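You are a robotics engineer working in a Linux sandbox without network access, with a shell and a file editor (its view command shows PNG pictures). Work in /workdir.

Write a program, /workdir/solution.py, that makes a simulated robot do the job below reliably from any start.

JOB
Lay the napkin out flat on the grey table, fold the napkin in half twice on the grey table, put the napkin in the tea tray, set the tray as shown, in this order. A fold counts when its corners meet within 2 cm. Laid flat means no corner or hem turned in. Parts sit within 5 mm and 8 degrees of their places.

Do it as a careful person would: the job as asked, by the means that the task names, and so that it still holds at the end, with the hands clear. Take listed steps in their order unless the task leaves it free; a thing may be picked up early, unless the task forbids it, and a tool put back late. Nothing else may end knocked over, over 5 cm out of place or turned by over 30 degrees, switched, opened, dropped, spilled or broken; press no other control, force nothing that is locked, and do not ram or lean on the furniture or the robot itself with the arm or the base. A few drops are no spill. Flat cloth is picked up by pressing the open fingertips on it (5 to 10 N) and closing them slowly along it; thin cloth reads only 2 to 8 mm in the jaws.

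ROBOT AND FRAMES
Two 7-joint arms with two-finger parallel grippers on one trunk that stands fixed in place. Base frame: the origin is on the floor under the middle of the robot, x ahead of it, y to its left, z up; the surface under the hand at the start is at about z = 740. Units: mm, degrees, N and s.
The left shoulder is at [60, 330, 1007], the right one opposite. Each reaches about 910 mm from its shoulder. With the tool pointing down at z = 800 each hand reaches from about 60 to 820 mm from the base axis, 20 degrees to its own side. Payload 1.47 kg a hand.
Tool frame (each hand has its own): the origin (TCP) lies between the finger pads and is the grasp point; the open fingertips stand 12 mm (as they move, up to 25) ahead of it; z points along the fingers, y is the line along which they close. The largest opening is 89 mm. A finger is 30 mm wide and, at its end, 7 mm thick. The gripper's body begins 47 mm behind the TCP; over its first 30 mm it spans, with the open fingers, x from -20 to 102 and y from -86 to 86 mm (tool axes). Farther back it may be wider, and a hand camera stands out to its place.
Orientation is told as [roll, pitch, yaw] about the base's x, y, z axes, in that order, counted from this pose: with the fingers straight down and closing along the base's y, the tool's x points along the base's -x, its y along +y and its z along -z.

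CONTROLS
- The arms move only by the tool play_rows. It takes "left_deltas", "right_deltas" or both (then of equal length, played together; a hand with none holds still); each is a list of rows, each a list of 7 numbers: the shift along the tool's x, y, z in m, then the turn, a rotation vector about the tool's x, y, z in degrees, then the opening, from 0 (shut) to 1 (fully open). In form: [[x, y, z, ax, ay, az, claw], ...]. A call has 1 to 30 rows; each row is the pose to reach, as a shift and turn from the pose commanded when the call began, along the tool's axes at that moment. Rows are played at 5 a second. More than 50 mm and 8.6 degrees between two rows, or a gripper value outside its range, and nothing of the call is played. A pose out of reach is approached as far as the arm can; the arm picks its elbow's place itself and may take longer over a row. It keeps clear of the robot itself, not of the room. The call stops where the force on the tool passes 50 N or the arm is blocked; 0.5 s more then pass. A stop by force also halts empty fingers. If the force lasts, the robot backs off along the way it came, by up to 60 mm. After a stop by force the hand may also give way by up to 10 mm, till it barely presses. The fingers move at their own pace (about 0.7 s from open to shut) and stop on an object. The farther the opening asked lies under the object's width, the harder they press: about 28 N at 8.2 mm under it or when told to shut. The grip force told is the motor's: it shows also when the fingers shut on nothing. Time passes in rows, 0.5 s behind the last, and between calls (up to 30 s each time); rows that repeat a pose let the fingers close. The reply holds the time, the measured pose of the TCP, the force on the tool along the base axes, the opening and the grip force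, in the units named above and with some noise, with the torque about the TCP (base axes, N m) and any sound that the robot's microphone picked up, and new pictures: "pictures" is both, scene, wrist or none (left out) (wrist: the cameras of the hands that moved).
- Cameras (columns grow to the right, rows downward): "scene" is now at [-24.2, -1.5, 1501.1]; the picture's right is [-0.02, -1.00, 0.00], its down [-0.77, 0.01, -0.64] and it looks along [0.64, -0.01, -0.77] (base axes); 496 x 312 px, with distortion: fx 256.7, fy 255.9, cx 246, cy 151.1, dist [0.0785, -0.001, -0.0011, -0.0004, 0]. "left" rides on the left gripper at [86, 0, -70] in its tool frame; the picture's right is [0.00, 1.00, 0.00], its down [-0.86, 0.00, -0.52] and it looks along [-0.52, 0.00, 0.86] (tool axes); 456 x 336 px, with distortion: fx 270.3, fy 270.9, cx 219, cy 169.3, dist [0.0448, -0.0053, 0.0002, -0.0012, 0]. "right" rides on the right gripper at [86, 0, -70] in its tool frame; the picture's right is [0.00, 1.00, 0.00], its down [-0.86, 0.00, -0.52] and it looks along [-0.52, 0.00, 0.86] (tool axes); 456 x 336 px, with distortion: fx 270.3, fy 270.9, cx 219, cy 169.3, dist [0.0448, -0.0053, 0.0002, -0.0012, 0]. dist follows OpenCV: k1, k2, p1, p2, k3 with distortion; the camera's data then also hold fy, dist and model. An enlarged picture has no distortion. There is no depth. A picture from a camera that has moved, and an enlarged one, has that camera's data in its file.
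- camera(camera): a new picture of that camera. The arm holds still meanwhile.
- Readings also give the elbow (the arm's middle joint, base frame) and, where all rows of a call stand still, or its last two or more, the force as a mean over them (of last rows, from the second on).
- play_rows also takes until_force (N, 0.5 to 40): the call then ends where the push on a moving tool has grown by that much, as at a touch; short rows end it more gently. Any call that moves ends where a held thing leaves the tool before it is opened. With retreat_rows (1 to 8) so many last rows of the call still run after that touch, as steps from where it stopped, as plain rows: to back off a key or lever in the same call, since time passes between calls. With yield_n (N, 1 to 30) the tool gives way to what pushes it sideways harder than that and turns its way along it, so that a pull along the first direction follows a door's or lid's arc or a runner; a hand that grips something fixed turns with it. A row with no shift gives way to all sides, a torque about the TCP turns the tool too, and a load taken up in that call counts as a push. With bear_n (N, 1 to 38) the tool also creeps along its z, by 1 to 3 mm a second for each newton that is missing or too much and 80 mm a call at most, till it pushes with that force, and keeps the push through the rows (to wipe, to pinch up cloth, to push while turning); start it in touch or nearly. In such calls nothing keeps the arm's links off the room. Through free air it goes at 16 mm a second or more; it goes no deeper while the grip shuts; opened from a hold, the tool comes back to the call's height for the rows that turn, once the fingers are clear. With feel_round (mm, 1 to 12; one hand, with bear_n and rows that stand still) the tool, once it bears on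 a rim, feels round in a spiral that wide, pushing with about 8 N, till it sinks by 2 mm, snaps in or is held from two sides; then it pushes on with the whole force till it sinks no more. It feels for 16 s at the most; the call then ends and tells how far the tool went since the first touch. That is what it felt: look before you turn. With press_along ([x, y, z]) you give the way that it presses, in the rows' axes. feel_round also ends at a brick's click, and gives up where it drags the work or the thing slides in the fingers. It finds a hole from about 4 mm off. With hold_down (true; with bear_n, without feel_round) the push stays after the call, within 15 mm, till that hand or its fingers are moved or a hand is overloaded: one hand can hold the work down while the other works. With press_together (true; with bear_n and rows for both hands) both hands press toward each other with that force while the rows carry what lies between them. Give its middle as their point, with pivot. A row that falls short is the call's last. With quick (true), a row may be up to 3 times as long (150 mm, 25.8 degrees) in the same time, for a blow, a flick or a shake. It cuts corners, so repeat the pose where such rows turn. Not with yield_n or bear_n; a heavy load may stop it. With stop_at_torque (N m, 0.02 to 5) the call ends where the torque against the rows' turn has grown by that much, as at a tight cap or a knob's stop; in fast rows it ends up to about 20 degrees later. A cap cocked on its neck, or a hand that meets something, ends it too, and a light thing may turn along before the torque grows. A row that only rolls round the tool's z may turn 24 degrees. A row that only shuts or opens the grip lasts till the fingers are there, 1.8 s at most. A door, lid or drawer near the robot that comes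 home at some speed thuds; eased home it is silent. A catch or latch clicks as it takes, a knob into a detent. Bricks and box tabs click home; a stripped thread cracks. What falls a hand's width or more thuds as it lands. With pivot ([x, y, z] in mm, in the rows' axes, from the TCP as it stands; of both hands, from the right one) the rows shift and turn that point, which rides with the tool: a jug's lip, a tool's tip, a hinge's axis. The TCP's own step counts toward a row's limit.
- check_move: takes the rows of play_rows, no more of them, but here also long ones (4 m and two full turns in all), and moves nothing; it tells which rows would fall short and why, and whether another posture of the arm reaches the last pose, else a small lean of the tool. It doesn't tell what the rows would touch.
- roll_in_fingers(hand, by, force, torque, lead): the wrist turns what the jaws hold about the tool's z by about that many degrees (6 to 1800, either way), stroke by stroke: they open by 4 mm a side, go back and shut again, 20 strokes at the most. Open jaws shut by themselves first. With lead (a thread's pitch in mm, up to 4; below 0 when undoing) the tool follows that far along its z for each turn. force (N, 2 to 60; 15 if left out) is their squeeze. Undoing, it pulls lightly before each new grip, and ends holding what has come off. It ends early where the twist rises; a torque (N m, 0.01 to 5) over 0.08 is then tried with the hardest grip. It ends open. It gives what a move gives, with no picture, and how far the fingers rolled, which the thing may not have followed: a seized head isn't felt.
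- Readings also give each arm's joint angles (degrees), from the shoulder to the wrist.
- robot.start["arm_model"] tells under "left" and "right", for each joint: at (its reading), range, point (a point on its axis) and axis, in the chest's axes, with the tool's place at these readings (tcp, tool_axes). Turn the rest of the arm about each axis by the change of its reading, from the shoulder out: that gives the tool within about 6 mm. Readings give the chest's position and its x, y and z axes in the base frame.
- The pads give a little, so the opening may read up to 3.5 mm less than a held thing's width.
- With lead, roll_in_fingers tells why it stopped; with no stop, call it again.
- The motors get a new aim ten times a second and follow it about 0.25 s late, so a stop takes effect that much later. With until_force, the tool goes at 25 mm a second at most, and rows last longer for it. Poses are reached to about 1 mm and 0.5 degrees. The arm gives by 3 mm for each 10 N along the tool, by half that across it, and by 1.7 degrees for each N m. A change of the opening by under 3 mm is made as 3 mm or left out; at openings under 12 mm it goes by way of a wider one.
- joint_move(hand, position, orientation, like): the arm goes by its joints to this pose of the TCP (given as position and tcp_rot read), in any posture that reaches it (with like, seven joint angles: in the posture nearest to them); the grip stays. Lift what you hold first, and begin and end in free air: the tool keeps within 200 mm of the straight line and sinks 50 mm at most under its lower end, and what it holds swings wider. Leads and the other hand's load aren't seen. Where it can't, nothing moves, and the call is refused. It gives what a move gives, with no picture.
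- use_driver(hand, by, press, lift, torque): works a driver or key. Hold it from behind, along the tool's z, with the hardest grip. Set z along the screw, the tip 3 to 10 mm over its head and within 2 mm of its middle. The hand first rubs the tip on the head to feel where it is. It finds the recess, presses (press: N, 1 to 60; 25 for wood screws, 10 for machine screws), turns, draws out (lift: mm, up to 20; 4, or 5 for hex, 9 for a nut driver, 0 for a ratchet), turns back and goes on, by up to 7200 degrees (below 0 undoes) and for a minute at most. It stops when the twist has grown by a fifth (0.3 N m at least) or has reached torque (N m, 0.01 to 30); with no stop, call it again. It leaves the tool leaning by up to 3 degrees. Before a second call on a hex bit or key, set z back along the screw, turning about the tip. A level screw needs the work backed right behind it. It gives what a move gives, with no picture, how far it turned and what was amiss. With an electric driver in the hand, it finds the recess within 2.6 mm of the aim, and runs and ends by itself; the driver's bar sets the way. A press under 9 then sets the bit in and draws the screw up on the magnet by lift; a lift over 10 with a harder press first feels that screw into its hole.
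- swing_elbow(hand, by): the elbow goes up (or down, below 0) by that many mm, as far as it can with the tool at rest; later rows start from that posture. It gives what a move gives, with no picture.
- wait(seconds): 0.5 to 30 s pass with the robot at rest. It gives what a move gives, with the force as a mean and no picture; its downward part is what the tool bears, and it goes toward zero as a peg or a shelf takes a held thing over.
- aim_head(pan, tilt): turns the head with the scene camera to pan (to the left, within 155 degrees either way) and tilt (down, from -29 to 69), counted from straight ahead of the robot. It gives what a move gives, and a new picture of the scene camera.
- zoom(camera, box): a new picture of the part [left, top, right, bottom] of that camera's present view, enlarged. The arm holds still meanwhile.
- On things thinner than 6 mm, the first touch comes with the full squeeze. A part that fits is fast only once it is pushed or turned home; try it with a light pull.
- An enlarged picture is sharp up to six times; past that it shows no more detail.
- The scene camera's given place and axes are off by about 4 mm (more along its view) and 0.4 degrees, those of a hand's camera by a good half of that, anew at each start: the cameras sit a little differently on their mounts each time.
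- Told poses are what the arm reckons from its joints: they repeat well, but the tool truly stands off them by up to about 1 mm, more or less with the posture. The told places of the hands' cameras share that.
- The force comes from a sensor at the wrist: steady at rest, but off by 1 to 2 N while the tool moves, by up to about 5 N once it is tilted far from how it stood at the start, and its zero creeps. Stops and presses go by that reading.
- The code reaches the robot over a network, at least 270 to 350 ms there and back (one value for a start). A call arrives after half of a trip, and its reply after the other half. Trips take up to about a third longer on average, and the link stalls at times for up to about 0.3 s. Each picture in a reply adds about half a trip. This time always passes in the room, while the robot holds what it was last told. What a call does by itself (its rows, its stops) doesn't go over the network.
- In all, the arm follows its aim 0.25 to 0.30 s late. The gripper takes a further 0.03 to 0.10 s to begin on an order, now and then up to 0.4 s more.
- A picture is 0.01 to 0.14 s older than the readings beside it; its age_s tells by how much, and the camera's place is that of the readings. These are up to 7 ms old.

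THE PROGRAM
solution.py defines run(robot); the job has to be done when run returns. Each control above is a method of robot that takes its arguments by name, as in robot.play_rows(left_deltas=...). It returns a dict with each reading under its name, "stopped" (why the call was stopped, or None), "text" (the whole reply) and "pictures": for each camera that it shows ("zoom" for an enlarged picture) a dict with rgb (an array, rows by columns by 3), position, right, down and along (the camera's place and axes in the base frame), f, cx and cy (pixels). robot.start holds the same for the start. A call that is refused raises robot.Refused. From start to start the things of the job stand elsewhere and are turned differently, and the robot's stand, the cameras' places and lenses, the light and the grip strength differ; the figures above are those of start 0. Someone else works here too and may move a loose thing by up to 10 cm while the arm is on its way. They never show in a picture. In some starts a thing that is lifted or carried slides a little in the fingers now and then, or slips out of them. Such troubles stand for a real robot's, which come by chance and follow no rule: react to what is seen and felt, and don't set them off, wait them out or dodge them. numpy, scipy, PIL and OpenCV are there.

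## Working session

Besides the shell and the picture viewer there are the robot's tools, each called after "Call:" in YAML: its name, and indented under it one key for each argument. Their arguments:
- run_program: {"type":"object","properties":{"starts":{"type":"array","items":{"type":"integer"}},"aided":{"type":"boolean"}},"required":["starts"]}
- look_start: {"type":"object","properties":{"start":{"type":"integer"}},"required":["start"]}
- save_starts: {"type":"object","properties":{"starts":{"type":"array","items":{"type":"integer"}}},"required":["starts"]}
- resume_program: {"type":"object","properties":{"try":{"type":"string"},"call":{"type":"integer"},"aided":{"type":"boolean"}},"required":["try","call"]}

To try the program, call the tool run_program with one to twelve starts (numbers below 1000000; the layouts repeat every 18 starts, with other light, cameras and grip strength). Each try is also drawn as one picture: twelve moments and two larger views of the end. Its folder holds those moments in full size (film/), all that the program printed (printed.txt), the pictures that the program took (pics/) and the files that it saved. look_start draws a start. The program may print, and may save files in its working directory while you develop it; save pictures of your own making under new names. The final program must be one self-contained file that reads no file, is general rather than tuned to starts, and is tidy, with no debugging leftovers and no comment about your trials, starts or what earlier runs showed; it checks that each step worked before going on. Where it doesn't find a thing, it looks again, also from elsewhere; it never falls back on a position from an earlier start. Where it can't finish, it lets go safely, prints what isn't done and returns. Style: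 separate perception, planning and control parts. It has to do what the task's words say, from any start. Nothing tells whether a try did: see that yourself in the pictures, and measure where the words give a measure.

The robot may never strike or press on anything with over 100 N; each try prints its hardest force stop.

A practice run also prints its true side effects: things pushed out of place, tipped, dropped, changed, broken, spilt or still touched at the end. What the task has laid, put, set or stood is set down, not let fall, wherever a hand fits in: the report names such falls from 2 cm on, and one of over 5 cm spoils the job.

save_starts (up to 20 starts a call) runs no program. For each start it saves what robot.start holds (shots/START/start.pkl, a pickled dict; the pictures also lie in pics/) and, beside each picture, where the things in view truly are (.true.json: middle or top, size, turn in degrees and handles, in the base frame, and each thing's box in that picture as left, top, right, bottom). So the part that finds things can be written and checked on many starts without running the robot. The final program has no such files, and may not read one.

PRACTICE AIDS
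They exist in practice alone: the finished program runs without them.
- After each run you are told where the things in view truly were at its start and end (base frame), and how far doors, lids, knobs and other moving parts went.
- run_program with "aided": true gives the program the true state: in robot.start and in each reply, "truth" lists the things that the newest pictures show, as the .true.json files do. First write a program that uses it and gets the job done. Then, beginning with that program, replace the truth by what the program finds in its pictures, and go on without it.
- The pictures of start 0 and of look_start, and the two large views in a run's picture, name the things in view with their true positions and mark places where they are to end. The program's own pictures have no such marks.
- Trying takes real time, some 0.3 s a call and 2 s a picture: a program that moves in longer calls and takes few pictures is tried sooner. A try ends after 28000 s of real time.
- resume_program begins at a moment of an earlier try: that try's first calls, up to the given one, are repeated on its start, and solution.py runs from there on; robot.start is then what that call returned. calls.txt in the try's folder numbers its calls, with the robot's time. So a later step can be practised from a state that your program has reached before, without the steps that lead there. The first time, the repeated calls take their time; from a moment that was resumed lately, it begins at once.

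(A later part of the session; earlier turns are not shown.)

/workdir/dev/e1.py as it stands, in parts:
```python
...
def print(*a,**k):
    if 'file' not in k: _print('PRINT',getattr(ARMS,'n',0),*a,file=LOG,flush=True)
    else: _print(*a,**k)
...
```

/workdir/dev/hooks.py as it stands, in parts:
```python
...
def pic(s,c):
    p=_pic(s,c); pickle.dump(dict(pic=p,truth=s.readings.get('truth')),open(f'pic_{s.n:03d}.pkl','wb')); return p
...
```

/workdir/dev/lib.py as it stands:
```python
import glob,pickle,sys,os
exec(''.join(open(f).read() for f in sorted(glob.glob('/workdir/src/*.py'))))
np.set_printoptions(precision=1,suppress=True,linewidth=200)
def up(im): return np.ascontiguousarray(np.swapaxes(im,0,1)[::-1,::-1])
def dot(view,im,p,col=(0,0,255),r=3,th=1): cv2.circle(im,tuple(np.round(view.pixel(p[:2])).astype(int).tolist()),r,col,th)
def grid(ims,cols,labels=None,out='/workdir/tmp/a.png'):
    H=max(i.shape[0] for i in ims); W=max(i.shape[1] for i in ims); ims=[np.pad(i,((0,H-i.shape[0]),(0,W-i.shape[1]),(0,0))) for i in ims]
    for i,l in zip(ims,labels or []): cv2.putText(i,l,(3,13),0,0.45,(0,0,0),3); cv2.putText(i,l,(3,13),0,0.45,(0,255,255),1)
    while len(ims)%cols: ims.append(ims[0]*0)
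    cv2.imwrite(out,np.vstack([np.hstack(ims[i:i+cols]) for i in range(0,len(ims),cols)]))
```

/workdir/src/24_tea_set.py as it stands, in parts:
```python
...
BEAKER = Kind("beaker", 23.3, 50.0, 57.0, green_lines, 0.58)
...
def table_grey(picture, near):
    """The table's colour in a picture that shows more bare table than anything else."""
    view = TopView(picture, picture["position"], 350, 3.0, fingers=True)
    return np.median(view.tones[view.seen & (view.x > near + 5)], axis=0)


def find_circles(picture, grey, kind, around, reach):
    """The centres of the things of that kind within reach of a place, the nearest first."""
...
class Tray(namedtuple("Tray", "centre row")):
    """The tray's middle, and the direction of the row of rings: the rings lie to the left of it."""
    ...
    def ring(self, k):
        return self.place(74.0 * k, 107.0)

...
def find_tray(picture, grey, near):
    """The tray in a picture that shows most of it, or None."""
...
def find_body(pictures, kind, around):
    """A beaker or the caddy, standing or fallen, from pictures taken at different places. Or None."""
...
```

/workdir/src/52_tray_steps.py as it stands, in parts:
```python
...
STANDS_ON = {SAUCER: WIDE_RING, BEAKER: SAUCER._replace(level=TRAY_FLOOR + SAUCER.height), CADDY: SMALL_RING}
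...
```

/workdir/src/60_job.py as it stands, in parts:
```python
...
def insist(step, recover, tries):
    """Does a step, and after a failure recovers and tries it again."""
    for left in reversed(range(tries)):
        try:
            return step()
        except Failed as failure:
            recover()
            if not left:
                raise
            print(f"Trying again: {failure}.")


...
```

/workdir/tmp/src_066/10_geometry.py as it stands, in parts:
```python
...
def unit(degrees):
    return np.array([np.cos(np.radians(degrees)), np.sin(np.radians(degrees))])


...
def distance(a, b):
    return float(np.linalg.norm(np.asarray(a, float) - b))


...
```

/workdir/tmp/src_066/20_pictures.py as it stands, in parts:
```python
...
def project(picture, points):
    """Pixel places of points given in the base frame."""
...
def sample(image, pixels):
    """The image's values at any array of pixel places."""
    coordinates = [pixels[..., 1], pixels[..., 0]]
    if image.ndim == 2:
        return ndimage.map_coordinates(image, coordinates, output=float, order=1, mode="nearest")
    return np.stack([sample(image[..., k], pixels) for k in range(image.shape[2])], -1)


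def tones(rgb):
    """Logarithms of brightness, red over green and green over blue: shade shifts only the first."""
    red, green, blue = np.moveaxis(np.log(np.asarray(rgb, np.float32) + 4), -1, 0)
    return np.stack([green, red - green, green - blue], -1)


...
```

Call:
run_program:
  starts: [200,201,202,203,204,205,206,207,208,209,210,211]
  aided: true

```text
start 200: the program ran to its end; ended at 653 s after 315 calls; force stops 0; side effects: none; picture: runs/067_start200/film.png
truly, at the start (base frame, mm): napkin middle [491.0, 306.0, 759.0], its own corners [[437.0, 329.0, 741.0], [508.0, 400.0, 746.0], [609.0, 294.0, 745.0], [447.0, 232.0, 743.0]], 34% lying open; grey table top [650.0, -185.0, 740.0], turned 90.0 degrees; tea tray top [599.0, -429.0, 745.0], turned -93.0 degrees; tea tray middle [602.0, -379.0, 749.0], turned -93.0 degrees; red saucer middle [407.0, -182.0, 755.0], turned -28.0 degrees; green tea beaker middle [392.0, -368.0, 774.0], turned -90.0 degrees; red saucer middle [392.0, -296.0, 756.0], turned -90.0 degrees; green tea beaker middle [401.0, -592.0, 765.0], turned -126.0 degrees; copper tea caddy middle [392.0, -504.0, 779.0], turned -90.0 degrees; cup board middle [392.0, -360.0, 744.0], turned -90.0 degrees
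truly, at the end (base frame, mm): napkin middle [491.0, 306.0, 759.0], its own corners [[437.0, 329.0, 741.0], [508.0, 400.0, 746.0], [609.0, 294.0, 745.0], [447.0, 232.0, 743.0]], 34% lying open; grey table top [650.0, -185.0, 740.0], turned 90.0 degrees; tea tray top [595.0, -434.0, 745.0], turned -95.0 degrees; tea tray middle [599.0, -385.0, 749.0], turned -95.0 degrees; red saucer middle [535.0, -269.0, 752.0], turned -113.0 degrees; green tea beaker middle [681.0, -274.0, 783.0], turned -139.0 degrees; green tea beaker middle [535.0, -268.0, 779.0], turned -25.0 degrees; copper tea caddy middle [608.0, -277.0, 775.0], turned -83.0 degrees; cup board middle [388.0, -360.0, 744.0], turned -89.0 degrees

start 201: the program ran to its end; ended at 651 s after 332 calls; force stops 0; side effects: none; picture: runs/067_start201/film.png
truly, at the start (base frame, mm): napkin middle [423.0, 373.0, 759.0], its own corners [[384.0, 388.0, 741.0], [456.0, 447.0, 746.0], [547.0, 358.0, 755.0], [359.0, 281.0, 741.0]], 33% lying open; grey table top [600.0, -85.0, 740.0], turned 90.0 degrees; tea tray top [528.0, -315.0, 745.0], turned -90.0 degrees; tea tray middle [528.0, -265.0, 749.0], turned -90.0 degrees; red saucer middle [530.0, -32.0, 747.0], turned -64.0 degrees; green tea beaker middle [342.0, -268.0, 774.0], turned -90.0 degrees; red saucer middle [342.0, -196.0, 756.0], turned -90.0 degrees; green tea beaker middle [360.0, -370.0, 774.0], turned 72.0 degrees; copper tea caddy middle [386.0, -475.0, 770.0], turned 126.0 degrees; cup board middle [342.0, -260.0, 744.0], turned -90.0 degrees; tea tray leaflet middle [793.0, 39.0, 873.0], turned -94.0 degrees
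truly, at the end (base frame, mm): napkin middle [423.0, 373.0, 759.0], its own corners [[384.0, 388.0, 741.0], [456.0, 447.0, 746.0], [547.0, 358.0, 755.0], [359.0, 281.0, 741.0]], 33% lying open; grey table top [600.0, -85.0, 740.0], turned 90.0 degrees; tea tray top [527.0, -313.0, 745.0], turned -90.0 degrees; tea tray middle [527.0, -263.0, 749.0], turned -90.0 degrees; red saucer middle [600.0, -156.0, 752.0], turned -101.0 degrees; green tea beaker middle [598.0, -155.0, 779.0], turned -142.0 degrees; red saucer middle [452.0, -156.0, 752.0], turned -155.0 degrees; green tea beaker middle [453.0, -155.0, 779.0], turned -155.0 degrees; copper tea caddy middle [526.0, -155.0, 775.0], turned 169.0 degrees; cup board middle [342.0, -260.0, 744.0], turned -90.0 degrees

start 202: the program ran to its end; ended at 500 s after 262 calls; force stops 0; side effects: none; picture: runs/067_start202/film.png
truly, at the start (base frame, mm): napkin middle [588.0, 355.0, 759.0], its own corners [[508.0, 356.0, 741.0], [582.0, 435.0, 751.0], [721.0, 398.0, 741.0], [540.0, 274.0, 742.0]], 32% lying open; grey table top [700.0, -85.0, 740.0], turned 90.0 degrees; tea tray top [625.0, -358.0, 745.0], turned -88.0 degrees; tea tray middle [624.0, -308.0, 749.0], turned -88.0 degrees; red saucer middle [458.0, -86.0, 756.0], turned -73.0 degrees; green tea beaker middle [442.0, -268.0, 774.0], turned -90.0 degrees; red saucer middle [442.0, -196.0, 756.0], turned -90.0 degrees; green tea beaker middle [442.0, -336.0, 774.0], turned -90.0 degrees; copper tea caddy middle [442.0, -404.0, 779.0], turned -90.0 degrees; cup board middle [442.0, -260.0, 744.0], turned -90.0 degrees
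truly, at the end (base frame, mm): napkin middle [588.0, 355.0, 759.0], its own corners [[508.0, 356.0, 741.0], [582.0, 435.0, 751.0], [721.0, 398.0, 741.0], [540.0, 274.0, 742.0]], 32% lying open; grey table top [700.0, -85.0, 740.0], turned 90.0 degrees; tea tray top [625.0, -358.0, 745.0], turned -88.0 degrees; tea tray middle [623.0, -308.0, 749.0], turned -88.0 degrees; red saucer middle [545.0, -201.0, 752.0], turned -133.0 degrees; green tea beaker middle [691.0, -197.0, 779.0], turned -156.0 degrees; red saucer middle [693.0, -199.0, 752.0], turned 160.0 degrees; green tea beaker middle [545.0, -200.0, 779.0], turned -22.0 degrees; copper tea caddy middle [619.0, -200.0, 775.0], turned -97.0 degrees; cup board middle [438.0, -260.0, 744.0], turned -89.0 degrees

start 203: the program ran to its end; ended at 340 s after 184 calls; force stops 0; side effects: none; picture: runs/067_start203/film.png
truly, at the start (base frame, mm): napkin middle [630.0, 164.0, 759.0], its own corners [[588.0, 214.0, 750.0], [688.0, 228.0, 746.0], [744.0, 110.0, 741.0], [573.0, 102.0, 743.0]], 33% lying open; grey table top [750.0, -235.0, 740.0], turned 90.0 degrees; tea tray top [684.0, -476.0, 745.0], turned -91.0 degrees; tea tray middle [684.0, -426.0, 749.0], turned -91.0 degrees; red saucer middle [502.0, -143.0, 747.0], turned -31.0 degrees; green tea beaker middle [492.0, -418.0, 774.0], turned -90.0 degrees; red saucer middle [492.0, -346.0, 756.0], turned -90.0 degrees; green tea beaker middle [503.0, -503.0, 774.0], turned -147.0 degrees; copper tea caddy middle [510.0, -636.0, 770.0], turned 136.0 degrees; cup board middle [492.0, -410.0, 744.0], turned -90.0 degrees
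truly, at the end (base frame, mm): napkin middle [630.0, 164.0, 759.0], its own corners [[588.0, 214.0, 750.0], [688.0, 228.0, 746.0], [744.0, 110.0, 741.0], [573.0, 102.0, 743.0]], 33% lying open; grey table top [750.0, -235.0, 740.0], turned 90.0 degrees; tea tray middle [684.0, -426.0, 749.0], turned -91.0 degrees; red saucer middle [614.0, -315.0, 752.0], turned -55.0 degrees; green tea beaker middle [762.0, -317.0, 779.0], turned -51.0 degrees; red saucer middle [761.0, -318.0, 752.0], turned 33.0 degrees; green tea beaker middle [629.0, -443.0, 770.0], turned -31.0 degrees; copper tea caddy middle [510.0, -636.0, 770.0], turned 136.0 degrees; cup board middle [492.0, -410.0, 744.0], turned -90.0 degrees

start 204: the program ran to its end; ended at 314 s after 162 calls; force stops 0; side effects: none; picture: runs/067_start204/film.png
truly, at the start (base frame, mm): napkin middle [536.0, 261.0, 757.0], its own corners [[479.0, 323.0, 750.0], [558.0, 343.0, 752.0], [664.0, 244.0, 741.0], [463.0, 182.0, 741.0]], 34% lying open; grey table top [650.0, -185.0, 740.0], turned 90.0 degrees; tea tray top [582.0, -463.0, 745.0], turned -85.0 degrees; tea tray middle [578.0, -413.0, 749.0], turned -85.0 degrees; red saucer middle [392.0, -220.0, 756.0], turned -90.0 degrees; green tea beaker middle [392.0, -368.0, 774.0], turned -90.0 degrees; red saucer middle [392.0, -296.0, 756.0], turned -90.0 degrees; green tea beaker middle [392.0, -436.0, 774.0], turned -90.0 degrees; copper tea caddy middle [395.0, -589.0, 770.0], turned 39.0 degrees; cup board middle [392.0, -360.0, 744.0], turned -90.0 degrees
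truly, at the end (base frame, mm): napkin middle [536.0, 261.0, 757.0], its own corners [[479.0, 323.0, 750.0], [558.0, 343.0, 752.0], [664.0, 244.0, 741.0], [463.0, 182.0, 741.0]], 34% lying open; grey table top [650.0, -185.0, 740.0], turned 90.0 degrees; tea tray top [582.0, -463.0, 745.0], turned -85.0 degrees; tea tray middle [578.0, -413.0, 749.0], turned -85.0 degrees; red saucer middle [494.0, -301.0, 755.0], turned -146.0 degrees; green tea beaker middle [392.0, -368.0, 774.0], turned -90.0 degrees; red saucer middle [641.0, -301.0, 752.0], turned -151.0 degrees; green tea beaker middle [392.0, -436.0, 774.0], turned -90.0 degrees; copper tea caddy middle [395.0, -589.0, 770.0], turned 39.0 degrees; cup board middle [392.0, -360.0, 744.0], turned -90.0 degrees

start 205: the program ran to its end; ended at 653 s after 314 calls; force stops 0; side effects: none; picture: runs/067_start205/film.png
truly, at the start (base frame, mm): napkin middle [511.0, 256.0, 761.0], its own corners [[458.0, 283.0, 741.0], [546.0, 337.0, 746.0], [605.0, 231.0, 767.0], [462.0, 174.0, 742.0]], 33% lying open; grey table top [650.0, -235.0, 740.0], turned 90.0 degrees; tea tray top [607.0, -469.0, 745.0], turned -90.0 degrees; tea tray middle [607.0, -419.0, 749.0], turned -90.0 degrees; red saucer middle [392.0, -270.0, 756.0], turned -90.0 degrees; green tea beaker middle [415.0, -419.0, 774.0], turned -19.0 degrees; red saucer middle [392.0, -346.0, 756.0], turned -90.0 degrees; green tea beaker middle [417.0, -639.0, 765.0], turned -41.0 degrees; copper tea caddy middle [469.0, -495.0, 771.0], turned 71.0 degrees; cup board middle [392.0, -410.0, 744.0], turned -90.0 degrees
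truly, at the end (base frame, mm): napkin middle [511.0, 256.0, 761.0], its own corners [[458.0, 283.0, 741.0], [546.0, 337.0, 746.0], [605.0, 231.0, 767.0], [462.0, 174.0, 742.0]], 33% lying open; grey table top [650.0, -235.0, 740.0], turned 90.0 degrees; tea tray top [619.0, -479.0, 745.0], turned -79.0 degrees; tea tray middle [609.0, -430.0, 749.0], turned -79.0 degrees; red saucer middle [524.0, -339.0, 754.0], turned -178.0 degrees; green tea beaker middle [540.0, 39.0, 765.0], turned 179.0 degrees; red saucer middle [668.0, -310.0, 754.0], turned -179.0 degrees; green tea beaker middle [417.0, -639.0, 765.0], turned -41.0 degrees; copper tea caddy middle [466.0, -501.0, 762.0], turned 82.0 degrees; cup board middle [396.0, -412.0, 744.0], turned -91.0 degrees

start 206: the program ran to its end; ended at 406 s after 201 calls; force stops 0; side effects: none; picture: runs/067_start206/film.png
truly, at the start (base frame, mm): napkin middle [606.0, 389.0, 758.0], its own corners [[557.0, 414.0, 741.0], [623.0, 482.0, 755.0], [736.0, 383.0, 741.0], [553.0, 331.0, 741.0]], 33% lying open; grey table top [800.0, -85.0, 740.0], turned 90.0 degrees; tea tray top [740.0, -330.0, 745.0], turned -95.0 degrees; tea tray middle [744.0, -280.0, 749.0], turned -95.0 degrees; red saucer middle [606.0, -27.0, 747.0], turned 66.0 degrees; green tea beaker middle [542.0, -281.0, 774.0], turned -89.0 degrees; red saucer middle [542.0, -209.0, 756.0], turned -89.0 degrees; green tea beaker middle [543.0, -349.0, 774.0], turned -89.0 degrees; copper tea caddy middle [557.0, -503.0, 762.0], turned -177.0 degrees; cup board middle [542.0, -273.0, 744.0], turned -89.0 degrees
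truly, at the end (base frame, mm): napkin middle [606.0, 389.0, 758.0], its own corners [[557.0, 414.0, 741.0], [623.0, 482.0, 755.0], [736.0, 383.0, 741.0], [553.0, 331.0, 741.0]], 33% lying open; grey table top [800.0, -85.0, 740.0], turned 90.0 degrees; tea tray top [740.0, -330.0, 745.0], turned -95.0 degrees; tea tray middle [744.0, -280.0, 749.0], turned -95.0 degrees; red saucer middle [826.0, -177.0, 752.0], turned 32.0 degrees; green tea beaker middle [825.0, -176.0, 779.0], turned -160.0 degrees; red saucer middle [680.0, -166.0, 752.0], turned -142.0 degrees; green tea beaker middle [680.0, -165.0, 779.0], turned -108.0 degrees; copper tea caddy middle [753.0, -172.0, 775.0], turned -169.0 degrees; cup board middle [542.0, -273.0, 744.0], turned -89.0 degrees

start 207: the program ran to its end; ended at 510 s after 255 calls; force stops 0; side effects: none; picture: runs/067_start207/film.png
truly, at the start (base frame, mm): napkin middle [492.0, 276.0, 756.0], its own corners [[419.0, 277.0, 741.0], [498.0, 358.0, 748.0], [640.0, 265.0, 741.0], [499.0, 182.0, 743.0]], 33% lying open; grey table top [600.0, -185.0, 740.0], turned 90.0 degrees; tea tray top [536.0, -421.0, 745.0], turned -93.0 degrees; tea tray middle [538.0, -371.0, 749.0], turned -93.0 degrees; red saucer middle [341.0, -187.0, 756.0], turned -21.0 degrees; green tea beaker middle [342.0, -368.0, 774.0], turned -90.0 degrees; red saucer middle [342.0, -296.0, 756.0], turned -90.0 degrees; green tea beaker middle [342.0, -436.0, 774.0], turned -90.0 degrees; copper tea caddy middle [391.0, -586.0, 770.0], turned 116.0 degrees; cup board middle [342.0, -360.0, 744.0], turned -90.0 degrees; tea tray leaflet middle [795.0, -124.0, 873.0], turned -89.0 degrees
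truly, at the end (base frame, mm): napkin middle [492.0, 276.0, 756.0], its own corners [[419.0, 277.0, 741.0], [498.0, 358.0, 748.0], [640.0, 265.0, 741.0], [499.0, 182.0, 743.0]], 33% lying open; grey table top [600.0, -185.0, 740.0], turned 90.0 degrees; tea tray top [536.0, -421.0, 745.0], turned -93.0 degrees; tea tray middle [538.0, -371.0, 749.0], turned -93.0 degrees; red saucer middle [471.0, -260.0, 752.0], turned -31.0 degrees; green tea beaker middle [618.0, -268.0, 779.0], turned 110.0 degrees; red saucer middle [618.0, -267.0, 752.0], turned -97.0 degrees; green tea beaker middle [471.0, -260.0, 779.0], turned -92.0 degrees; copper tea caddy middle [543.0, -264.0, 775.0], turned 159.0 degrees; cup board middle [342.0, -360.0, 744.0], turned -90.0 degrees

start 208: the program ran to its end; ended at 549 s after 284 calls; force stops 0; side effects: none; picture: runs/067_start208/film.png
truly, at the start (base frame, mm): napkin middle [531.0, 195.0, 758.0], its own corners [[509.0, 224.0, 741.0], [587.0, 261.0, 759.0], [638.0, 106.0, 741.0], [457.0, 156.0, 742.0]], 34% lying open; grey table top [650.0, -235.0, 740.0], turned 90.0 degrees; tea tray top [604.0, -490.0, 745.0], turned -90.0 degrees; tea tray middle [604.0, -440.0, 749.0], turned -90.0 degrees; red saucer middle [407.0, -214.0, 752.0], turned 100.0 degrees; green tea beaker middle [392.0, -418.0, 774.0], turned -90.0 degrees; red saucer middle [392.0, -346.0, 756.0], turned -90.0 degrees; green tea beaker middle [415.0, -486.0, 774.0], turned -94.0 degrees; copper tea caddy middle [430.0, -632.0, 770.0], turned -152.0 degrees; cup board middle [392.0, -410.0, 744.0], turned -90.0 degrees; tea tray leaflet middle [849.0, -96.0, 873.0], turned -90.0 degrees
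truly, at the end (base frame, mm): napkin middle [531.0, 195.0, 758.0], its own corners [[509.0, 224.0, 741.0], [587.0, 261.0, 759.0], [638.0, 106.0, 741.0], [457.0, 156.0, 742.0]], 34% lying open; grey table top [650.0, -235.0, 740.0], turned 90.0 degrees; tea tray top [604.0, -490.0, 745.0], turned -91.0 degrees; tea tray middle [604.0, -440.0, 749.0], turned -91.0 degrees; red saucer middle [533.0, -331.0, 752.0], turned 54.0 degrees; green tea beaker middle [679.0, -332.0, 779.0], turned -165.0 degrees; red saucer middle [678.0, -333.0, 752.0], turned -178.0 degrees; green tea beaker middle [525.0, 45.0, 764.0], turned 88.0 degrees; copper tea caddy middle [430.0, -632.0, 770.0], turned -152.0 degrees; cup board middle [390.0, -410.0, 744.0], turned -89.0 degrees

start 209: the program ran to its end; ended at 408 s after 206 calls; force stops 0; side effects: none; picture: runs/067_start209/film.png
truly, at the start (base frame, mm): napkin middle [587.0, 320.0, 757.0], its own corners [[526.0, 352.0, 740.0], [611.0, 405.0, 748.0], [722.0, 299.0, 741.0], [541.0, 239.0, 743.0]], 35% lying open; grey table top [700.0, -135.0, 740.0], turned 90.0 degrees; tea tray top [645.0, -408.0, 745.0], turned -95.0 degrees; tea tray middle [649.0, -358.0, 749.0], turned -95.0 degrees; red saucer middle [524.0, -80.0, 747.0], turned 177.0 degrees; green tea beaker middle [442.0, -318.0, 774.0], turned -90.0 degrees; red saucer middle [442.0, -246.0, 756.0], turned -90.0 degrees; green tea beaker middle [442.0, -386.0, 774.0], turned -90.0 degrees; copper tea caddy middle [442.0, -454.0, 779.0], turned -90.0 degrees; cup board middle [442.0, -310.0, 744.0], turned -90.0 degrees
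truly, at the end (base frame, mm): napkin middle [587.0, 320.0, 757.0], its own corners [[526.0, 352.0, 740.0], [611.0, 405.0, 748.0], [722.0, 299.0, 741.0], [541.0, 239.0, 743.0]], 35% lying open; grey table top [700.0, -135.0, 740.0], turned 90.0 degrees; tea tray top [648.0, -410.0, 745.0], turned -96.0 degrees; tea tray middle [653.0, -361.0, 749.0], turned -96.0 degrees; red saucer middle [737.0, -261.0, 752.0], turned 143.0 degrees; green tea beaker middle [674.0, -273.0, 774.0], turned -43.0 degrees; red saucer middle [585.0, -245.0, 754.0], turned 112.0 degrees; green tea beaker middle [442.0, -386.0, 774.0], turned -90.0 degrees; copper tea caddy middle [442.0, -454.0, 779.0], turned -90.0 degrees; cup board middle [442.0, -310.0, 744.0], turned -90.0 degrees

start 210: the program ran to its end; ended at 412 s after 210 calls; force stops 0; side effects: none; picture: runs/067_start210/film.png
truly, at the start (base frame, mm): napkin middle [532.0, 286.0, 757.0], its own corners [[462.0, 284.0, 740.0], [543.0, 385.0, 763.0], [670.0, 322.0, 741.0], [496.0, 222.0, 741.0]], 34% lying open; grey table top [700.0, -135.0, 740.0], turned 90.0 degrees; tea tray top [653.0, -389.0, 745.0], turned -87.0 degrees; tea tray middle [651.0, -339.0, 749.0], turned -87.0 degrees; red saucer middle [459.0, -116.0, 752.0], turned 26.0 degrees; green tea beaker middle [442.0, -318.0, 774.0], turned -90.0 degrees; red saucer middle [442.0, -246.0, 756.0], turned -90.0 degrees; green tea beaker middle [461.0, -404.0, 774.0], turned 64.0 degrees; copper tea caddy middle [471.0, -537.0, 762.0], turned -178.0 degrees; cup board middle [442.0, -310.0, 744.0], turned -90.0 degrees
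truly, at the end (base frame, mm): napkin middle [532.0, 286.0, 757.0], its own corners [[462.0, 284.0, 740.0], [543.0, 385.0, 763.0], [670.0, 322.0, 741.0], [496.0, 222.0, 741.0]], 34% lying open; grey table top [700.0, -135.0, 740.0], turned 90.0 degrees; tea tray top [653.0, -389.0, 745.0], turned -87.0 degrees; tea tray middle [651.0, -339.0, 749.0], turned -87.0 degrees; red saucer middle [572.0, -234.0, 752.0], turned -38.0 degrees; green tea beaker middle [719.0, -227.0, 779.0], turned -58.0 degrees; red saucer middle [718.0, -227.0, 752.0], turned -127.0 degrees; green tea beaker middle [571.0, -233.0, 779.0], turned -4.0 degrees; copper tea caddy middle [645.0, -232.0, 775.0], turned -105.0 degrees; cup board middle [438.0, -310.0, 744.0], turned -88.0 degrees

start 211: the program ran to its end; ended at 1283 s after 625 calls; force stops 0; side effects: none; picture: runs/067_start211/film.png
truly, at the start (base frame, mm): napkin middle [653.0, 408.0, 758.0], its own corners [[547.0, 418.0, 741.0], [652.0, 494.0, 745.0], [792.0, 414.0, 741.0], [610.0, 330.0, 741.0]], 35% lying open; grey table top [750.0, -35.0, 740.0], turned 90.0 degrees; tea tray top [678.0, -306.0, 745.0], turned -97.0 degrees; tea tray middle [684.0, -256.0, 749.0], turned -97.0 degrees; red saucer middle [492.0, -70.0, 756.0], turned -90.0 degrees; green tea beaker middle [492.0, -218.0, 774.0], turned -90.0 degrees; red saucer middle [492.0, -146.0, 756.0], turned -90.0 degrees; green tea beaker middle [499.0, -433.0, 765.0], turned -7.0 degrees; copper tea caddy middle [501.0, -327.0, 779.0], turned 18.0 degrees; cup board middle [492.0, -210.0, 744.0], turned -90.0 degrees
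truly, at the end (base frame, mm): napkin middle [653.0, 408.0, 758.0], its own corners [[547.0, 418.0, 741.0], [652.0, 494.0, 745.0], [792.0, 414.0, 741.0], [610.0, 330.0, 741.0]], 35% lying open; grey table top [750.0, -35.0, 740.0], turned 90.0 degrees; tea tray top [685.0, -304.0, 745.0], turned -96.0 degrees; tea tray middle [690.0, -254.0, 749.0], turned -96.0 degrees; red saucer middle [628.0, -139.0, 752.0], turned 176.0 degrees; green tea beaker middle [609.0, -138.0, 783.0], turned 45.0 degrees; red saucer middle [769.0, -160.0, 754.0], turned 136.0 degrees; green tea beaker middle [770.0, -159.0, 781.0], turned 19.0 degrees; copper tea caddy middle [685.0, -133.0, 771.0], turned -9.0 degrees; cup board middle [491.0, -210.0, 744.0], turned -90.0 degrees
```

```bash
cd /workdir; for k in $(seq 200 211); do echo "== $k"; grep -E "^PRINT|^DROP|^DONE|^GAVE|^STATE|Error" runs/067_start$k/log.txt | sed "s/Trying again: //; s/PRINT //; s/[][(),']//g" | awk '/^STATE/{ if(d){print; d=0}; next} /^DROP/{d=1; printf "DROP %s: ", $2; next} /injected/{next} {print}' | cut -c1-130 | uniq -f1 -c | tr -s ' ' | tr '\n' ';'; echo; done
```

```text
== 200
 1 DROP 22: STATE 26 s 407 -182 755 20 b 392 -368 774 0 s 620 -280 756 0 b 401 -592 765 0 c 392 -504 779 0; 1 37 a finger met something beside the saucer.; 1 DROP 103: STATE 107 s 534 -268 752 0 b 681 -275 779 0 s 681 -276 752 0 b 457 -497 765 63 c 391 -504 779 0; 1 DROP 160: STATE 166 s 535 -268 752 0 b 684 -282 779 0 s 683 -282 752 0 b 535 -266 779 0 c 545 -400 767 90; 1 229 what was held has slipped out.; 1 DONE;
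== 201
 1 DROP 22: STATE 26 s 574 -113 764 20 b 342 -268 774 0 s 342 -196 756 0 b 360 -370 774 0 c 386 -475 770 0; 2 37 a finger met something beside the saucer.; 1 76 what was held has slipped out.; 1 DROP 141: STATE 145 s 600 -156 752 0 b 598 -155 779 0 s 452 -156 752 0 b 468 -278 769 89 c 386 -475 770 0; 2 190 the place for the beaker has moved.; 1 DROP 274: STATE 278 s 600 -156 752 0 b 598 -155 779 0 s 452 -156 752 0 b 453 -155 779 0 c 488 -239 775 0; 1 DONE;
== 202
 1 DROP 22: STATE 26 s 458 -86 756 0 b 442 -268 774 0 s 612 -197 756 0 b 442 -336 774 0 c 442 -404 779 0; 4 37 a finger met something beside the saucer.; 1 DROP 125: STATE 129 s 546 -202 752 0 b 677 -205 783 0 s 693 -199 752 0 b 440 -336 774 0 c 441 -404 779 0; 1 DROP 182: STATE 186 s 545 -201 752 0 b 691 -197 779 0 s 693 -199 752 0 b 545 -200 779 0 c 617 -209 769 96; 1 DONE;
== 203
 1 DROP 22: STATE 26 s 502 -143 747 0 b 492 -418 774 0 s 676 -329 756 0 b 503 -503 774 0 c 510 -636 770 0; 1 DROP 90: STATE 94 s 614 -315 752 0 b 762 -317 779 0 s 761 -318 752 0 b 629 -443 770 180 c 510 -636 770 0; 6 104 a place is out of reach.; 1 GAVE UP a place is out of reach;
== 204
 1 DROP 39: STATE 43 s 494 -301 755 7 b 392 -368 774 0 s 641 -301 752 0 b 392 -436 774 0 c 395 -589 770 0; 7 56 a finger met something beside the saucer.; 1 GAVE UP a finger met something beside the saucer;
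== 205
 1 DROP 39: STATE 43 s 472 -294 757 23 b 417 -419 774 0 s 680 -312 752 0 b 417 -639 765 0 c 469 -495 771 66; 1 59 the saucer is not in the fingers.; 2 88 a finger met something beside the saucer.; 1 201 the beaker does not sit in its place.; 1 DROP 243: STATE 247 s 525 -310 754 6 b 624 -279 770 78 s 671 -309 755 7 b 417 -639 765 0 c 459 -495 771 66; 1 280 a finger met something beside the saucer.; 1 293 the saucer is not in the fingers.; 1 GAVE UP the place for the saucer has moved;
== 206
 1 DROP 39: STATE 43 s 826 -177 752 0 b 542 -281 774 0 s 611 -182 755 21 b 543 -349 774 0 c 557 -503 762 90; 1 DROP 94: STATE 98 s 826 -177 752 0 b 825 -176 779 0 s 680 -166 752 0 b 665 -180 783 0 c 557 -503 762 90; 1 DROP 147: STATE 151 s 826 -177 752 0 b 825 -176 779 0 s 680 -166 752 0 b 680 -165 779 0 c 681 -67 770 0; 1 DONE;
== 207
 1 DROP 22: STATE 26 s 341 -187 756 0 b 342 -368 774 0 s 534 -276 756 0 b 342 -436 774 0 c 391 -586 770 0; 3 37 a finger met something beside the saucer.; 1 DROP 112: STATE 116 s 471 -259 752 0 b 549 -294 772 83 s 618 -267 752 0 b 342 -436 774 0 c 391 -586 770 0; 1 DROP 197: STATE 201 s 471 -260 752 0 b 618 -268 779 0 s 618 -267 752 0 b 471 -260 779 0 c 506 -345 775 0; 1 DONE;
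== 208
 1 DROP 39: STATE 43 s 533 -332 752 0 b 390 -418 774 0 s 677 -333 752 0 b 414 -485 774 0 c 430 -632 770 0; 1 DROP 92: STATE 96 s 533 -331 752 0 b 676 -332 779 0 s 677 -333 752 0 b 459 -530 765 180 c 430 -632 770 0; 2 119 a finger met something beside the beaker.; 4 191 the beaker is not where it was seen.; 1 GAVE UP the beaker is not where it was seen;
== 209
 1 DROP 39: STATE 43 s 731 -258 752 0 b 442 -318 774 0 s 554 -247 762 26 b 442 -386 774 0 c 442 -454 779 0; 3 58 a finger met something beside the saucer.; 1 112 what was held has slipped out.; 3 128 a finger met something beside the saucer.; 1 DROP 203: ;
== 210
 1 21 the saucer is not in the fingers.; 1 DROP 88: STATE 92 s 572 -234 752 0 b 719 -227 779 0 s 718 -227 752 0 b 507 -290 765 63 c 471 -537 762 90; 1 DROP 156: STATE 160 s 572 -234 752 0 b 719 -227 779 0 s 718 -227 752 0 b 571 -233 779 0 c 597 -117 770 0; 1 DONE;
== 211
 1 DROP 22: STATE 26 s 492 -70 756 0 b 492 -218 774 0 s 674 -155 756 0 b 499 -433 765 0 c 501 -327 779 0; 1 37 a finger met something beside the saucer.; 1 DROP 86: STATE 90 s 622 -141 752 0 b 606 -232 769 89 s 769 -158 752 0 b 499 -433 765 0 c 501 -327 779 0; 5 216 the beaker does not sit in its place.; 1 DROP 622: ;
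```

```bash
cd /workdir; cat > tmp/v6.py <<'E'
exec(open('/workdir/dev/lib.py').read())
import re
from multiprocessing import Pool
def tt(T):
    t=[t for t in T if t['name']=='tea tray' and 'centre' in t]
    return t and Tray(np.array(t[0]['centre'][:2]),t[0]['yaw']+90)
def one(d):
    out=[]; grey=None; S=[]; top={}
    for f in sorted(glob.glob(d+'/pic_*.pkl')):
        p=pickle.load(open(f,'rb')); pic=p['pic']; T=p['truth']; n=int(f[-7:-4])
        if n>260: break
        tr=tt(T)
        if pic['position'][2]>1240:
            near=[t for t in T if t['name']=='grey table'][0]['top'][0]-339.5
            if grey is None: grey=table_grey(pic,near)
            if n>8 and tr and len(S)<9:
                t=find_tray(pic,grey,near)
                if t: S.append((np.r_[t.ring(1)-tr.ring(1),t.ring(-1)-tr.ring(-1)]))
            continue
        sa=[np.array(t['centre']) for t in T if t['name']=='red saucer' and abs(t['centre'][2]-752)<1]
        tcp=pic['position']+np.array(pic['along'])*0
        if abs(pic['along'][2])<0.95:
            foot=pic['position'][:2]+np.array(pic['along'][:2])/np.linalg.norm(pic['along'][:2])*86
            for s in sa:
                if distance(s[:2],foot)<95:
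                    on=any(t['name']=='green tea beaker' and distance(t['centre'][:2],s[:2])<8 and t['centre'][2]<790 for t in T)
                    c=find_circles(pic,grey,STANDS_ON[BEAKER],s[:2],15)
                    out.append(('on' if on else 'free',round(distance(s[:2],foot)/40),c[0]-s[:2] if c else None))
        else:
            for s in sa:
                if distance(s[:2],pic['position'][:2])<32 and not any(t['name']=='green tea beaker' and distance(t['centre'][:2],s[:2])<50 for t in T):
                    c=find_circles(pic,grey,STANDS_ON[BEAKER],s[:2],15); out.append(('top',0,c[0]-s[:2] if c else None))
    txt=d[-3:]+' tray err mean %s sd %s'%(np.mean(S,0),np.std(S,0))
    for key in (('top',0),('free',0),('on',0),('on',2)):
        v=[o[2] for o in out if o[:2]==key]; g=[x for x in v if x is not None]
        if v: txt+=f' | {key[0]}{key[1]} {len(g)}/{len(v)} '+(f'{np.mean(g,0)} sd {np.std(g,0).max():.1f}' if g else '')
    return txt
with Pool(2) as P:
    for r in P.map(one,sorted(glob.glob('runs/067*'))): print(r)
E
time python3 tmp/v6.py
```

```text
200 tray err mean [-1.8  0.9 -1.7  1.9] sd [0.1 0.3 0.1 0.4] | top0 6/6 [-1.   0.8] sd 0.5 | free0 7/7 [-0.7  1. ] sd 0.3
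201 tray err mean [-0.8  1.7 -0.8  2.5] sd [0.4 0.4 0.4 0.2] | top0 12/12 [-1.7  1.1] sd 0.2 | free0 2/4 [-0.6  0.6] sd 0.3
202 tray err mean [-0.9  1.2 -0.9  2.2] sd [0.2 0.2 0.2 0.1] | top0 5/5 [-0.7 -0. ] sd 0.4 | free0 2/2 [-0.4 -0.1] sd 0.2 | on2 0/6 
203 tray err mean [1.4 3.2 1.4 2.7] sd [0.3 0.5 0.3 0.4] | top0 4/4 [-0.9  0.5] sd 0.4 | free0 1/1 [0.8 1. ] sd 0.0
204 tray err mean [2.1 0.2 2.1 0.6] sd [0.2 0.3 0.2 0.2] | top0 9/9 [ 1.1 -0.4] sd 0.1
205 tray err mean [-0.7  0.9 -0.7  1. ] sd [0.3 0.2 0.3 0.2] | top0 3/3 [ 0.4 -0.9] sd 0.5
206 tray err mean [1.9 3.1 1.9 2.5] sd [0.6 0.5 0.6 0.6] | top0 5/5 [1.  0.1] sd 0.3 | free0 1/1 [-0.1  1.1] sd 0.0 | on2 0/6 
207 tray err mean [1.7 0.  1.7 0.3] sd [0.1 0.1 0.1 0.2] | top0 7/7 [-0.6 -0.9] sd 0.5 | free0 2/2 [ 0.3 -1.9] sd 0.1 | on2 2/8 [ 1.8 -3.3] sd 0.1
208 tray err mean [2.8 2.3 2.8 3.9] sd [0.3 0.3 0.3 0.5] | top0 19/19 [-0.   1.6] sd 0.6 | free0 2/2 [0.4 1.9] sd 0.3
209 tray err mean [0.2 1.2 0.1 0.1] sd [0.3 0.3 0.4 0.2] | top0 10/10 [ 0.8 -0.2] sd 0.2
210 tray err mean [-1.1  1.8 -1.2  3.3] sd [0.2 0.3 0.2 0.2] | top0 7/7 [-0.   0.6] sd 0.4 | free0 2/2 [0.8 0.4] sd 0.4 | on2 0/6 
211 tray err mean [-0.9 -2.9 -0.8 -2.1] sd [0.2 0.1 0.3 0.1] | top0 5/5 [-1.3  0.2] sd 0.5
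real	0m13.411s
user	0m21.852s
sys	0m1.877s
```

```bash
cd /workdir; sed -n '/DROP 86/,$p' runs/067_start211/log.txt | grep -v survey | cut -c1-110 | head -42 | sed 's/ t [0-9.]*//; s/  */ /g' | tr '\n' ';'; echo; echo; sed -n '/STATE 43/,$p' runs/067_start205/log.txt | grep -v "^set_part\|STATE" | sed 's/ t [0-9.]*//; s/  */ /g; s/np.float64//; s/array//g; s/Trying again://' | cut -c1-75 | head -50 | tr '\n' ';'
```

```text
DROP 86;PRINT 87 Trying again: injected.;STATE 90 [('s', [622, -141, 752], 0), ('b', [606, -232, 769], 89), ('s', [769, -158, 752], 0), ('b', [499, -43;locate n 96 beaker [ 603.7 -232.6 768.5] 89 w 88.9;stand_up n 103 beaker w 55.7;locate n 105 beaker [538.1 63.5] 0 w 88.9;locate n 109 saucer [ 774.1 -155.4] 0 w 88.9;pick n 112 saucer 9.4 w 58.1;carry n 118 saucer None w 66.9;locate n 120 saucer [ 769.3 -159. ] 0 w 88.9;set_part n 120 saucer w 88.9;locate n 124 saucer [ 629.3 -139.4] 0 w 88.9;pick n 127 saucer 12.7 w 58.1;carry n 133 saucer None w 66.9;locate n 135 saucer [ 622.8 -141. ] 0 w 88.4;set_part n 135 saucer w 88.4;locate n 141 beaker [ 497.2 -433.5] 0 w 88.4;pick n 144 beaker 31.4 w 47.5;carry n 150 beaker None w 55.2;locate n 152 beaker [ 772.3 -158.5] 0 w 88.9;pick n 155 beaker 31.5 w 46.9;carry n 161 beaker None w 55.7;locate n 163 beaker [ 770.3 -157.9] 0 w 88.4;set_part n 163 beaker w 88.4;locate n 173 beaker [538.1 63.6] 0 w 88.4;pick n 176 beaker 31.3 w 47.5;carry n 182 beaker None w 56.1;locate n 184 beaker [ 628.9 -141.6] 0 w 88.9;pick n 187 beaker 32.4 w 47.3;carry n 193 beaker None w 55.7;locate n 195 beaker [ 626.7 -140.8] 0 w 88.9;pick n 198 beaker 32.0 w 46.9;carry n 204 beaker None w 55.2;locate n 206 beaker [ 631.2 -139.5] 0 w 88.9;pick n 209 beaker 32.2 w 47.3;carry n 215 beaker None w 55.2;PRINT 216 Trying again: the beaker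 does not sit in its place.;STATE 219 [('s', [623, -141, 754], 6), ('b', [624, -140, 785], 22), ('s', [769, -160, 754], 6), ('b', [770, -1;locate n 223 beaker [ 629.3 -140.6] 0 w 88.9;locate n 225 beaker [ 770.3 -157.8] 0 w 88.9;locate n 229 beaker [ 770.3 -157.5] 0 w 88.9;set_part n 229 beaker w 88.9;

survey n 45 Tray(centre=([ 606.2, -418. ]), row=(0.04641951771230879)) w 86;survey n 47 [([ 679.7, -312.5]), ([ 472.2, -294.5])] w 86.8;locate n 49 saucer [ 680.6 -312.9] 0 w 86.8;survey n 51 [([ 471.9, -294.2])] w 86.8;locate n 55 saucer [ 472.3 -294.9] 0 w 86.8;PRINT 59  the saucer is not in the fingers.;survey n 62 Tray(centre=([ 599.8, -414.9]), row=(1.0890516213718655)) w 88.;survey n 64 Tray(centre=([ 599.4, -414.8]), row=(1.3245270280301753)) w 88.;survey n 66 [([ 670.6, -307.9]), ([ 474.1, -298.9])] w 88.8;locate n 68 saucer [ 671.8 -308.8] 0 w 88.8;pick n 71 saucer 11.9 w 58.0;carry n 77 saucer None w 67.2;locate n 79 saucer [ 677.7 -311.7] 0 w 88.8;survey n 81 [([ 474.5, -298.9])] w 88.8;locate n 85 saucer [ 474.4 -299.7] 0 w 88.8;PRINT 88  a finger met something beside the saucer.;survey n 90 Tray(centre=([ 599.8, -415.3]), row=(1.079327218208661)) w 88.8;survey n 92 Tray(centre=([ 599.9, -415.4]), row=(1.183516506305054)) w 88.8;survey n 94 [([ 680.3, -312.2]), ([ 474.3, -299.7])] w 88.8;locate n 96 saucer [ 677.5 -311.8] 0 w 88.8;pick n 99 saucer 10.8 w 58.4;carry n 105 saucer None w 66.4;locate n 107 saucer [ 679.7 -313.7] 0 w 88.8;survey n 109 [([ 474.5, -299.1])] w 88.8;locate n 113 saucer [ 474.4 -299.5] 0 w 88.8;PRINT 116  a finger met something beside the saucer.;survey n 118 Tray(centre=([ 599.3, -415.1]), row=(1.4576718687274877)) w 88;survey n 120 Tray(centre=([ 599.8, -415. ]), row=(1.1297218836586325)) w 88;survey n 122 [([ 682.2, -314. ]), ([ 473.7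, -299.5])] w 88.8;locate n 124 saucer [ 679.5 -313. ] 0 w 88.8;survey n 126 [([ 473.9, -298.8])] w 88.8;locate n 130 saucer [ 474.1 -299.6] 0 w 88.8;pick n 133 saucer 11.0 w 56.8;carry n 139 saucer None w 67.2;locate n 141 saucer [ 522.9 -313.4] 0 w 88.8;pick n 144 saucer 11.2 w 58.0;carry n 150 saucer None w 66.8;locate n 152 saucer [ 525.3 -311.6] 0 w 88.8;survey n 154 [([ 420.9, -420. ]), ([ 417.9, -630.8])] w 88.8;locate n 158 beaker [ 419.5 -422. ] 0 w 88.8;pick n 161 beaker 32.3 w 47.6;carry n 167 beaker None w 55.2;locate n 169 beaker [ 665.1 -308.9] 0 w 88.8;pick n 172 beaker 32.8 w 47.2;carry n 178 beaker None w 55.6;locate n 180 beaker [ 661.6 -307.9] 0 w 88.8;pick n 183 beaker 32.5 w 47.2;carry n 189 beaker None w 55.2;locate n 191 beaker [ 662.8 -309.1] 0 w 88.8;pick n 194 beaker 31.3 w 46.8;
```

```bash
cd /workdir; cat > dev/pics.py <<'E'
# pics.py RUN cols scale start:n ... (nearest saved picture at or before n)
exec(open('/workdir/dev/lib.py').read())
run,cols,sc=sys.argv[1],int(sys.argv[2]),float(sys.argv[3]); ims=[];labs=[]
for a in sys.argv[4:]:
    k,ns=a.split(':')
    for n in ns.split(','):
        F=[f for f in sorted(glob.glob(f'/workdir/runs/{run}_start{k}/pic_*.pkl')) if int(f[-7:-4])<=int(n)]
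        p=pickle.load(open(F[-1],'rb')); ims.append(cv2.resize(np.ascontiguousarray(p['pic']['rgb'][...,::-1]),None,fx=sc,fy=sc,interpolation=cv2.INTER_AREA)); labs.append(f'{k} {F[-1][-7:-4]}')
grid(ims,cols,labs)
E
python3 dev/pics.py 067 4 0.8 200:34 204:53 209:55 205:53 201:186,170 208:112,114,189,191 211:100,130
```

```text
(no output)
```

View /workdir/tmp/a.png

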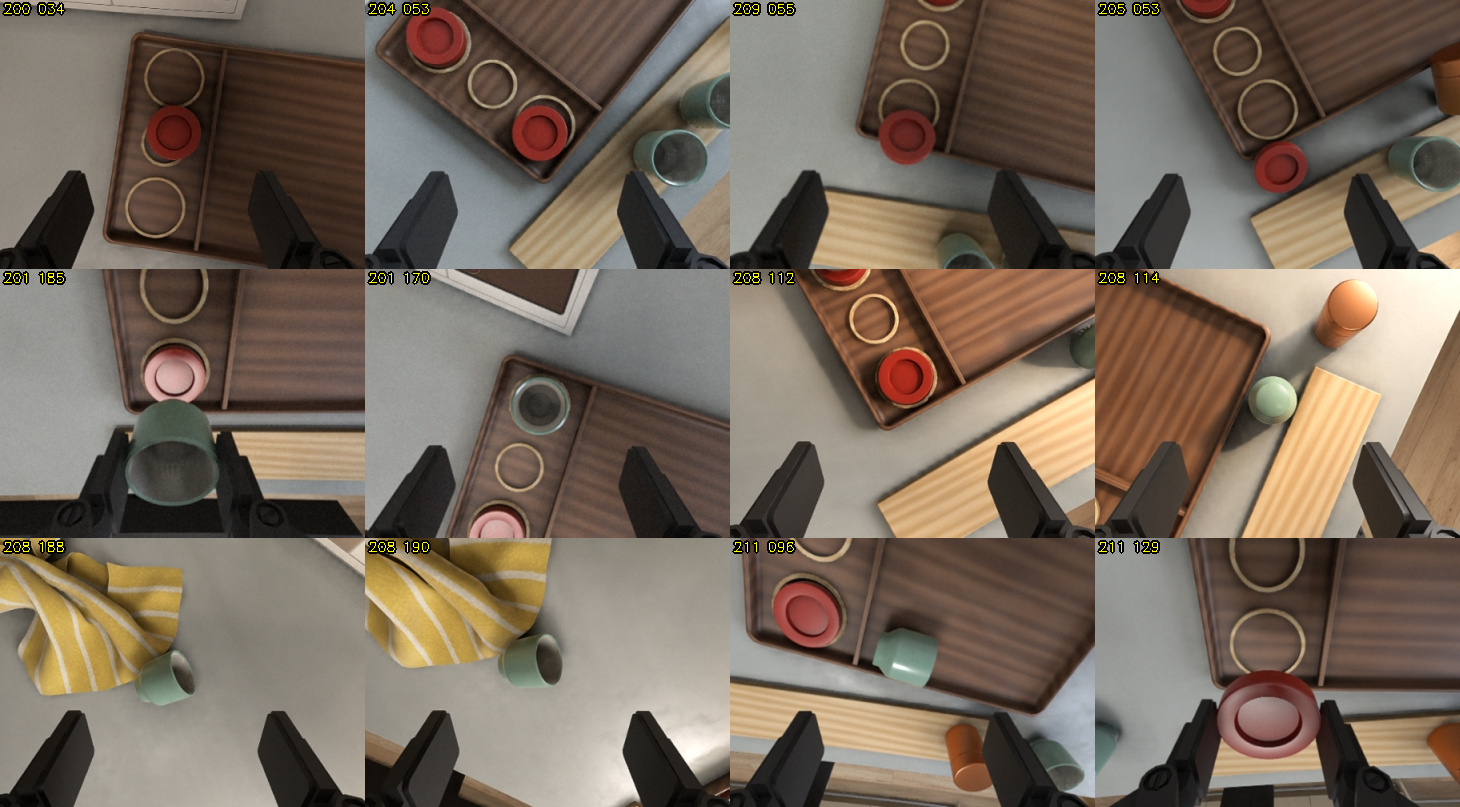

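```bash
cd /workdir; grep -E "NOTE|locate" runs/067_start203/log.txt | tail -4 | cut -c1-250; grep -E "NOTE|locate|stand_up|PRINT" runs/067_start208/log.txt | sed -n '/PRINT 93/,$p' | cut -c1-90 | head -16; cat > tmp/v7.py <<'E'
exec(open('/workdir/dev/lib.py').read())
def L(k,n,run='067'): return pickle.load(open(f'runs/{run}_start{k}/pic_{n:03d}.pkl','rb'))
for run,k,n,n0 in (('067',201,185,3),('066',246,53,3),('066',248,53,3),('067',211,129,3)):
    p=L(k,n,run); s=L(k,n0,run); grey=table_grey(s['pic'],[t for t in s['truth'] if t['name']=='grey table'][0]['top'][0]-339.5)
    t=min([t for t in p['truth'] if t['name']=='red saucer'],key=lambda t:distance(t['centre'][:2],p['pic']['position'][:2]-[86,0]))
    c=np.array(t['centre'])+[0,0,6.7]
    out=[]
    for r in (24,38,44):
        col=sample(tones(p['pic']['rgb']),project(p['pic'],c+np.c_[r*unit(np.arange(-80,80,10.)).T,np.zeros(16)]))-grey
        out.append(np.median(col,0).round(2).tolist())
    print(k,n,out)
P=[L(208,188),L(208,190)]
print([ (t['centre'],t['tilt']) for t in P[0]['truth'] if 'beaker' in t['name']], P[0]['pic']['position'])
om=optimize.minimize
def mm(*a,**k):
    r=om(*a,**k); print(a[2][1],r.x.round().astype(int).tolist(),round(r.fun,2),end='; '); return r
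optimize.minimize=mm
print(find_body([p['pic'] for p in P],BEAKER,P[0]['pic']['position'][:2]))
E
python3 tmp/v7.py
```

```text
NOTE 168 right hand out of reach, approached as far as the arm can: row 5 (row 5: the arm is stretched; short by 7.0 mm and 7.0 degrees)
locate n 176 t 324.6 beaker [ 761.6 -316.7] 0 w 88.8
locate n 180 t 329.1 beaker [ 629.1 -442.6  772.4] 178 w 88.8
NOTE 181 right hand out of reach, approached as far as the arm can: row 5 (row 5: the arm is stretched; short by 6.0 mm and 7.0 degrees)
PRINT 93 Trying again: injected.
locate n 100 t 212.4 beaker [ 675.8 -331.4] 0 w 88.8
locate n 104 t 218.8 saucer [ 532.7 -329.4] 0 w 88.8
locate n 108 t 225.6 beaker [ 675.7 -331.1] 0 w 88.8
locate n 116 t 236.8 beaker [ 459.6 -528.8  768.4] 179 w 88.8
PRINT 119 Trying again: a finger met something beside the beaker.
locate n 126 t 261.8 beaker [ 675.5 -331.3] 0 w 88.8
locate n 130 t 268.3 saucer [ 532.6 -329.3] 0 w 88.8
locate n 134 t 275.0 beaker [ 675.6 -331.2] 0 w 88.8
locate n 145 t 296.3 beaker [ 679.1 -331.5] 0 w 88.8
locate n 153 t 307.9 beaker [ 459.4 -528.4  767.6] 172 w 88.8
PRINT 156 Trying again: a finger met something beside the beaker.
locate n 163 t 334.5 beaker [ 679.  -331.3] 0 w 88.8
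locate n 167 t 340.9 saucer [ 532.8 -329.4] 0 w 88.8
locate n 171 t 347.6 beaker [ 679.  -331.7] 0 w 88.8
locate n 179 t 359.8 beaker [ 460.3 -528.7  767.7] 172 w 88.8
201 185 [[-0.15, 0.39, 0.02], [-0.7, 0.22, 0.11], [-0.66, 0.24, 0.12]]
246 53 [[0.32, 0.15, -0.02], [-0.34, 0.05, 0.07], [-0.25, 0.04, 0.06]]
248 53 [[0.09, 0.06, 0.0], [-0.31, -0.12, 0.08], [-0.35, 0.05, 0.09]]
211 129 [[-0.5, 0.37, 0.02], [-0.36, 0.19, 0.08], [-0.35, 0.21, 0.1]]
[([679.0, -332.0, 779.0], 0), ([525.0, 45.0, 764.0], 64)] [537.4  40.7 991.5]
8.0 [538, 42, 767, 30, -6] -0.64; 8.0 [535, 42, 771, 113, -24] -0.65; 8.0 [525, 51, 762, 72, 48] -0.65; 8.0 [522, 46, 762, 15, 86] -0.6; 8.0 [528, 44, 768, -55, 30] -0.67; 8.0 [528, 44, 769, -55, 31] -0.67; 8.0 [520, 44, 762, -4, -88] -0.66; 8.0 [522, 43, 762, 4, -88] -0.66; 8.0 [535, 42, 771, 113, -26] -0.65; 8.0 [519, 48, 765, 174, 3] -0.77; 4.0 [522, 46, 766, 174, 6] -0.58; 4.0 [526, 44, 766, -53, 28] -0.69; 4.0 [526, 44, 766, -54, 29] -0.69; 1.5 [525, 45, 766, -53, 30] -0.61; 1.5 [525, 45, 766, -53, 30] -0.61; Part(centre=array([524.8,  45.5, 765.6]), axis=array([ 0.8, -0.4,  0.5]))
```

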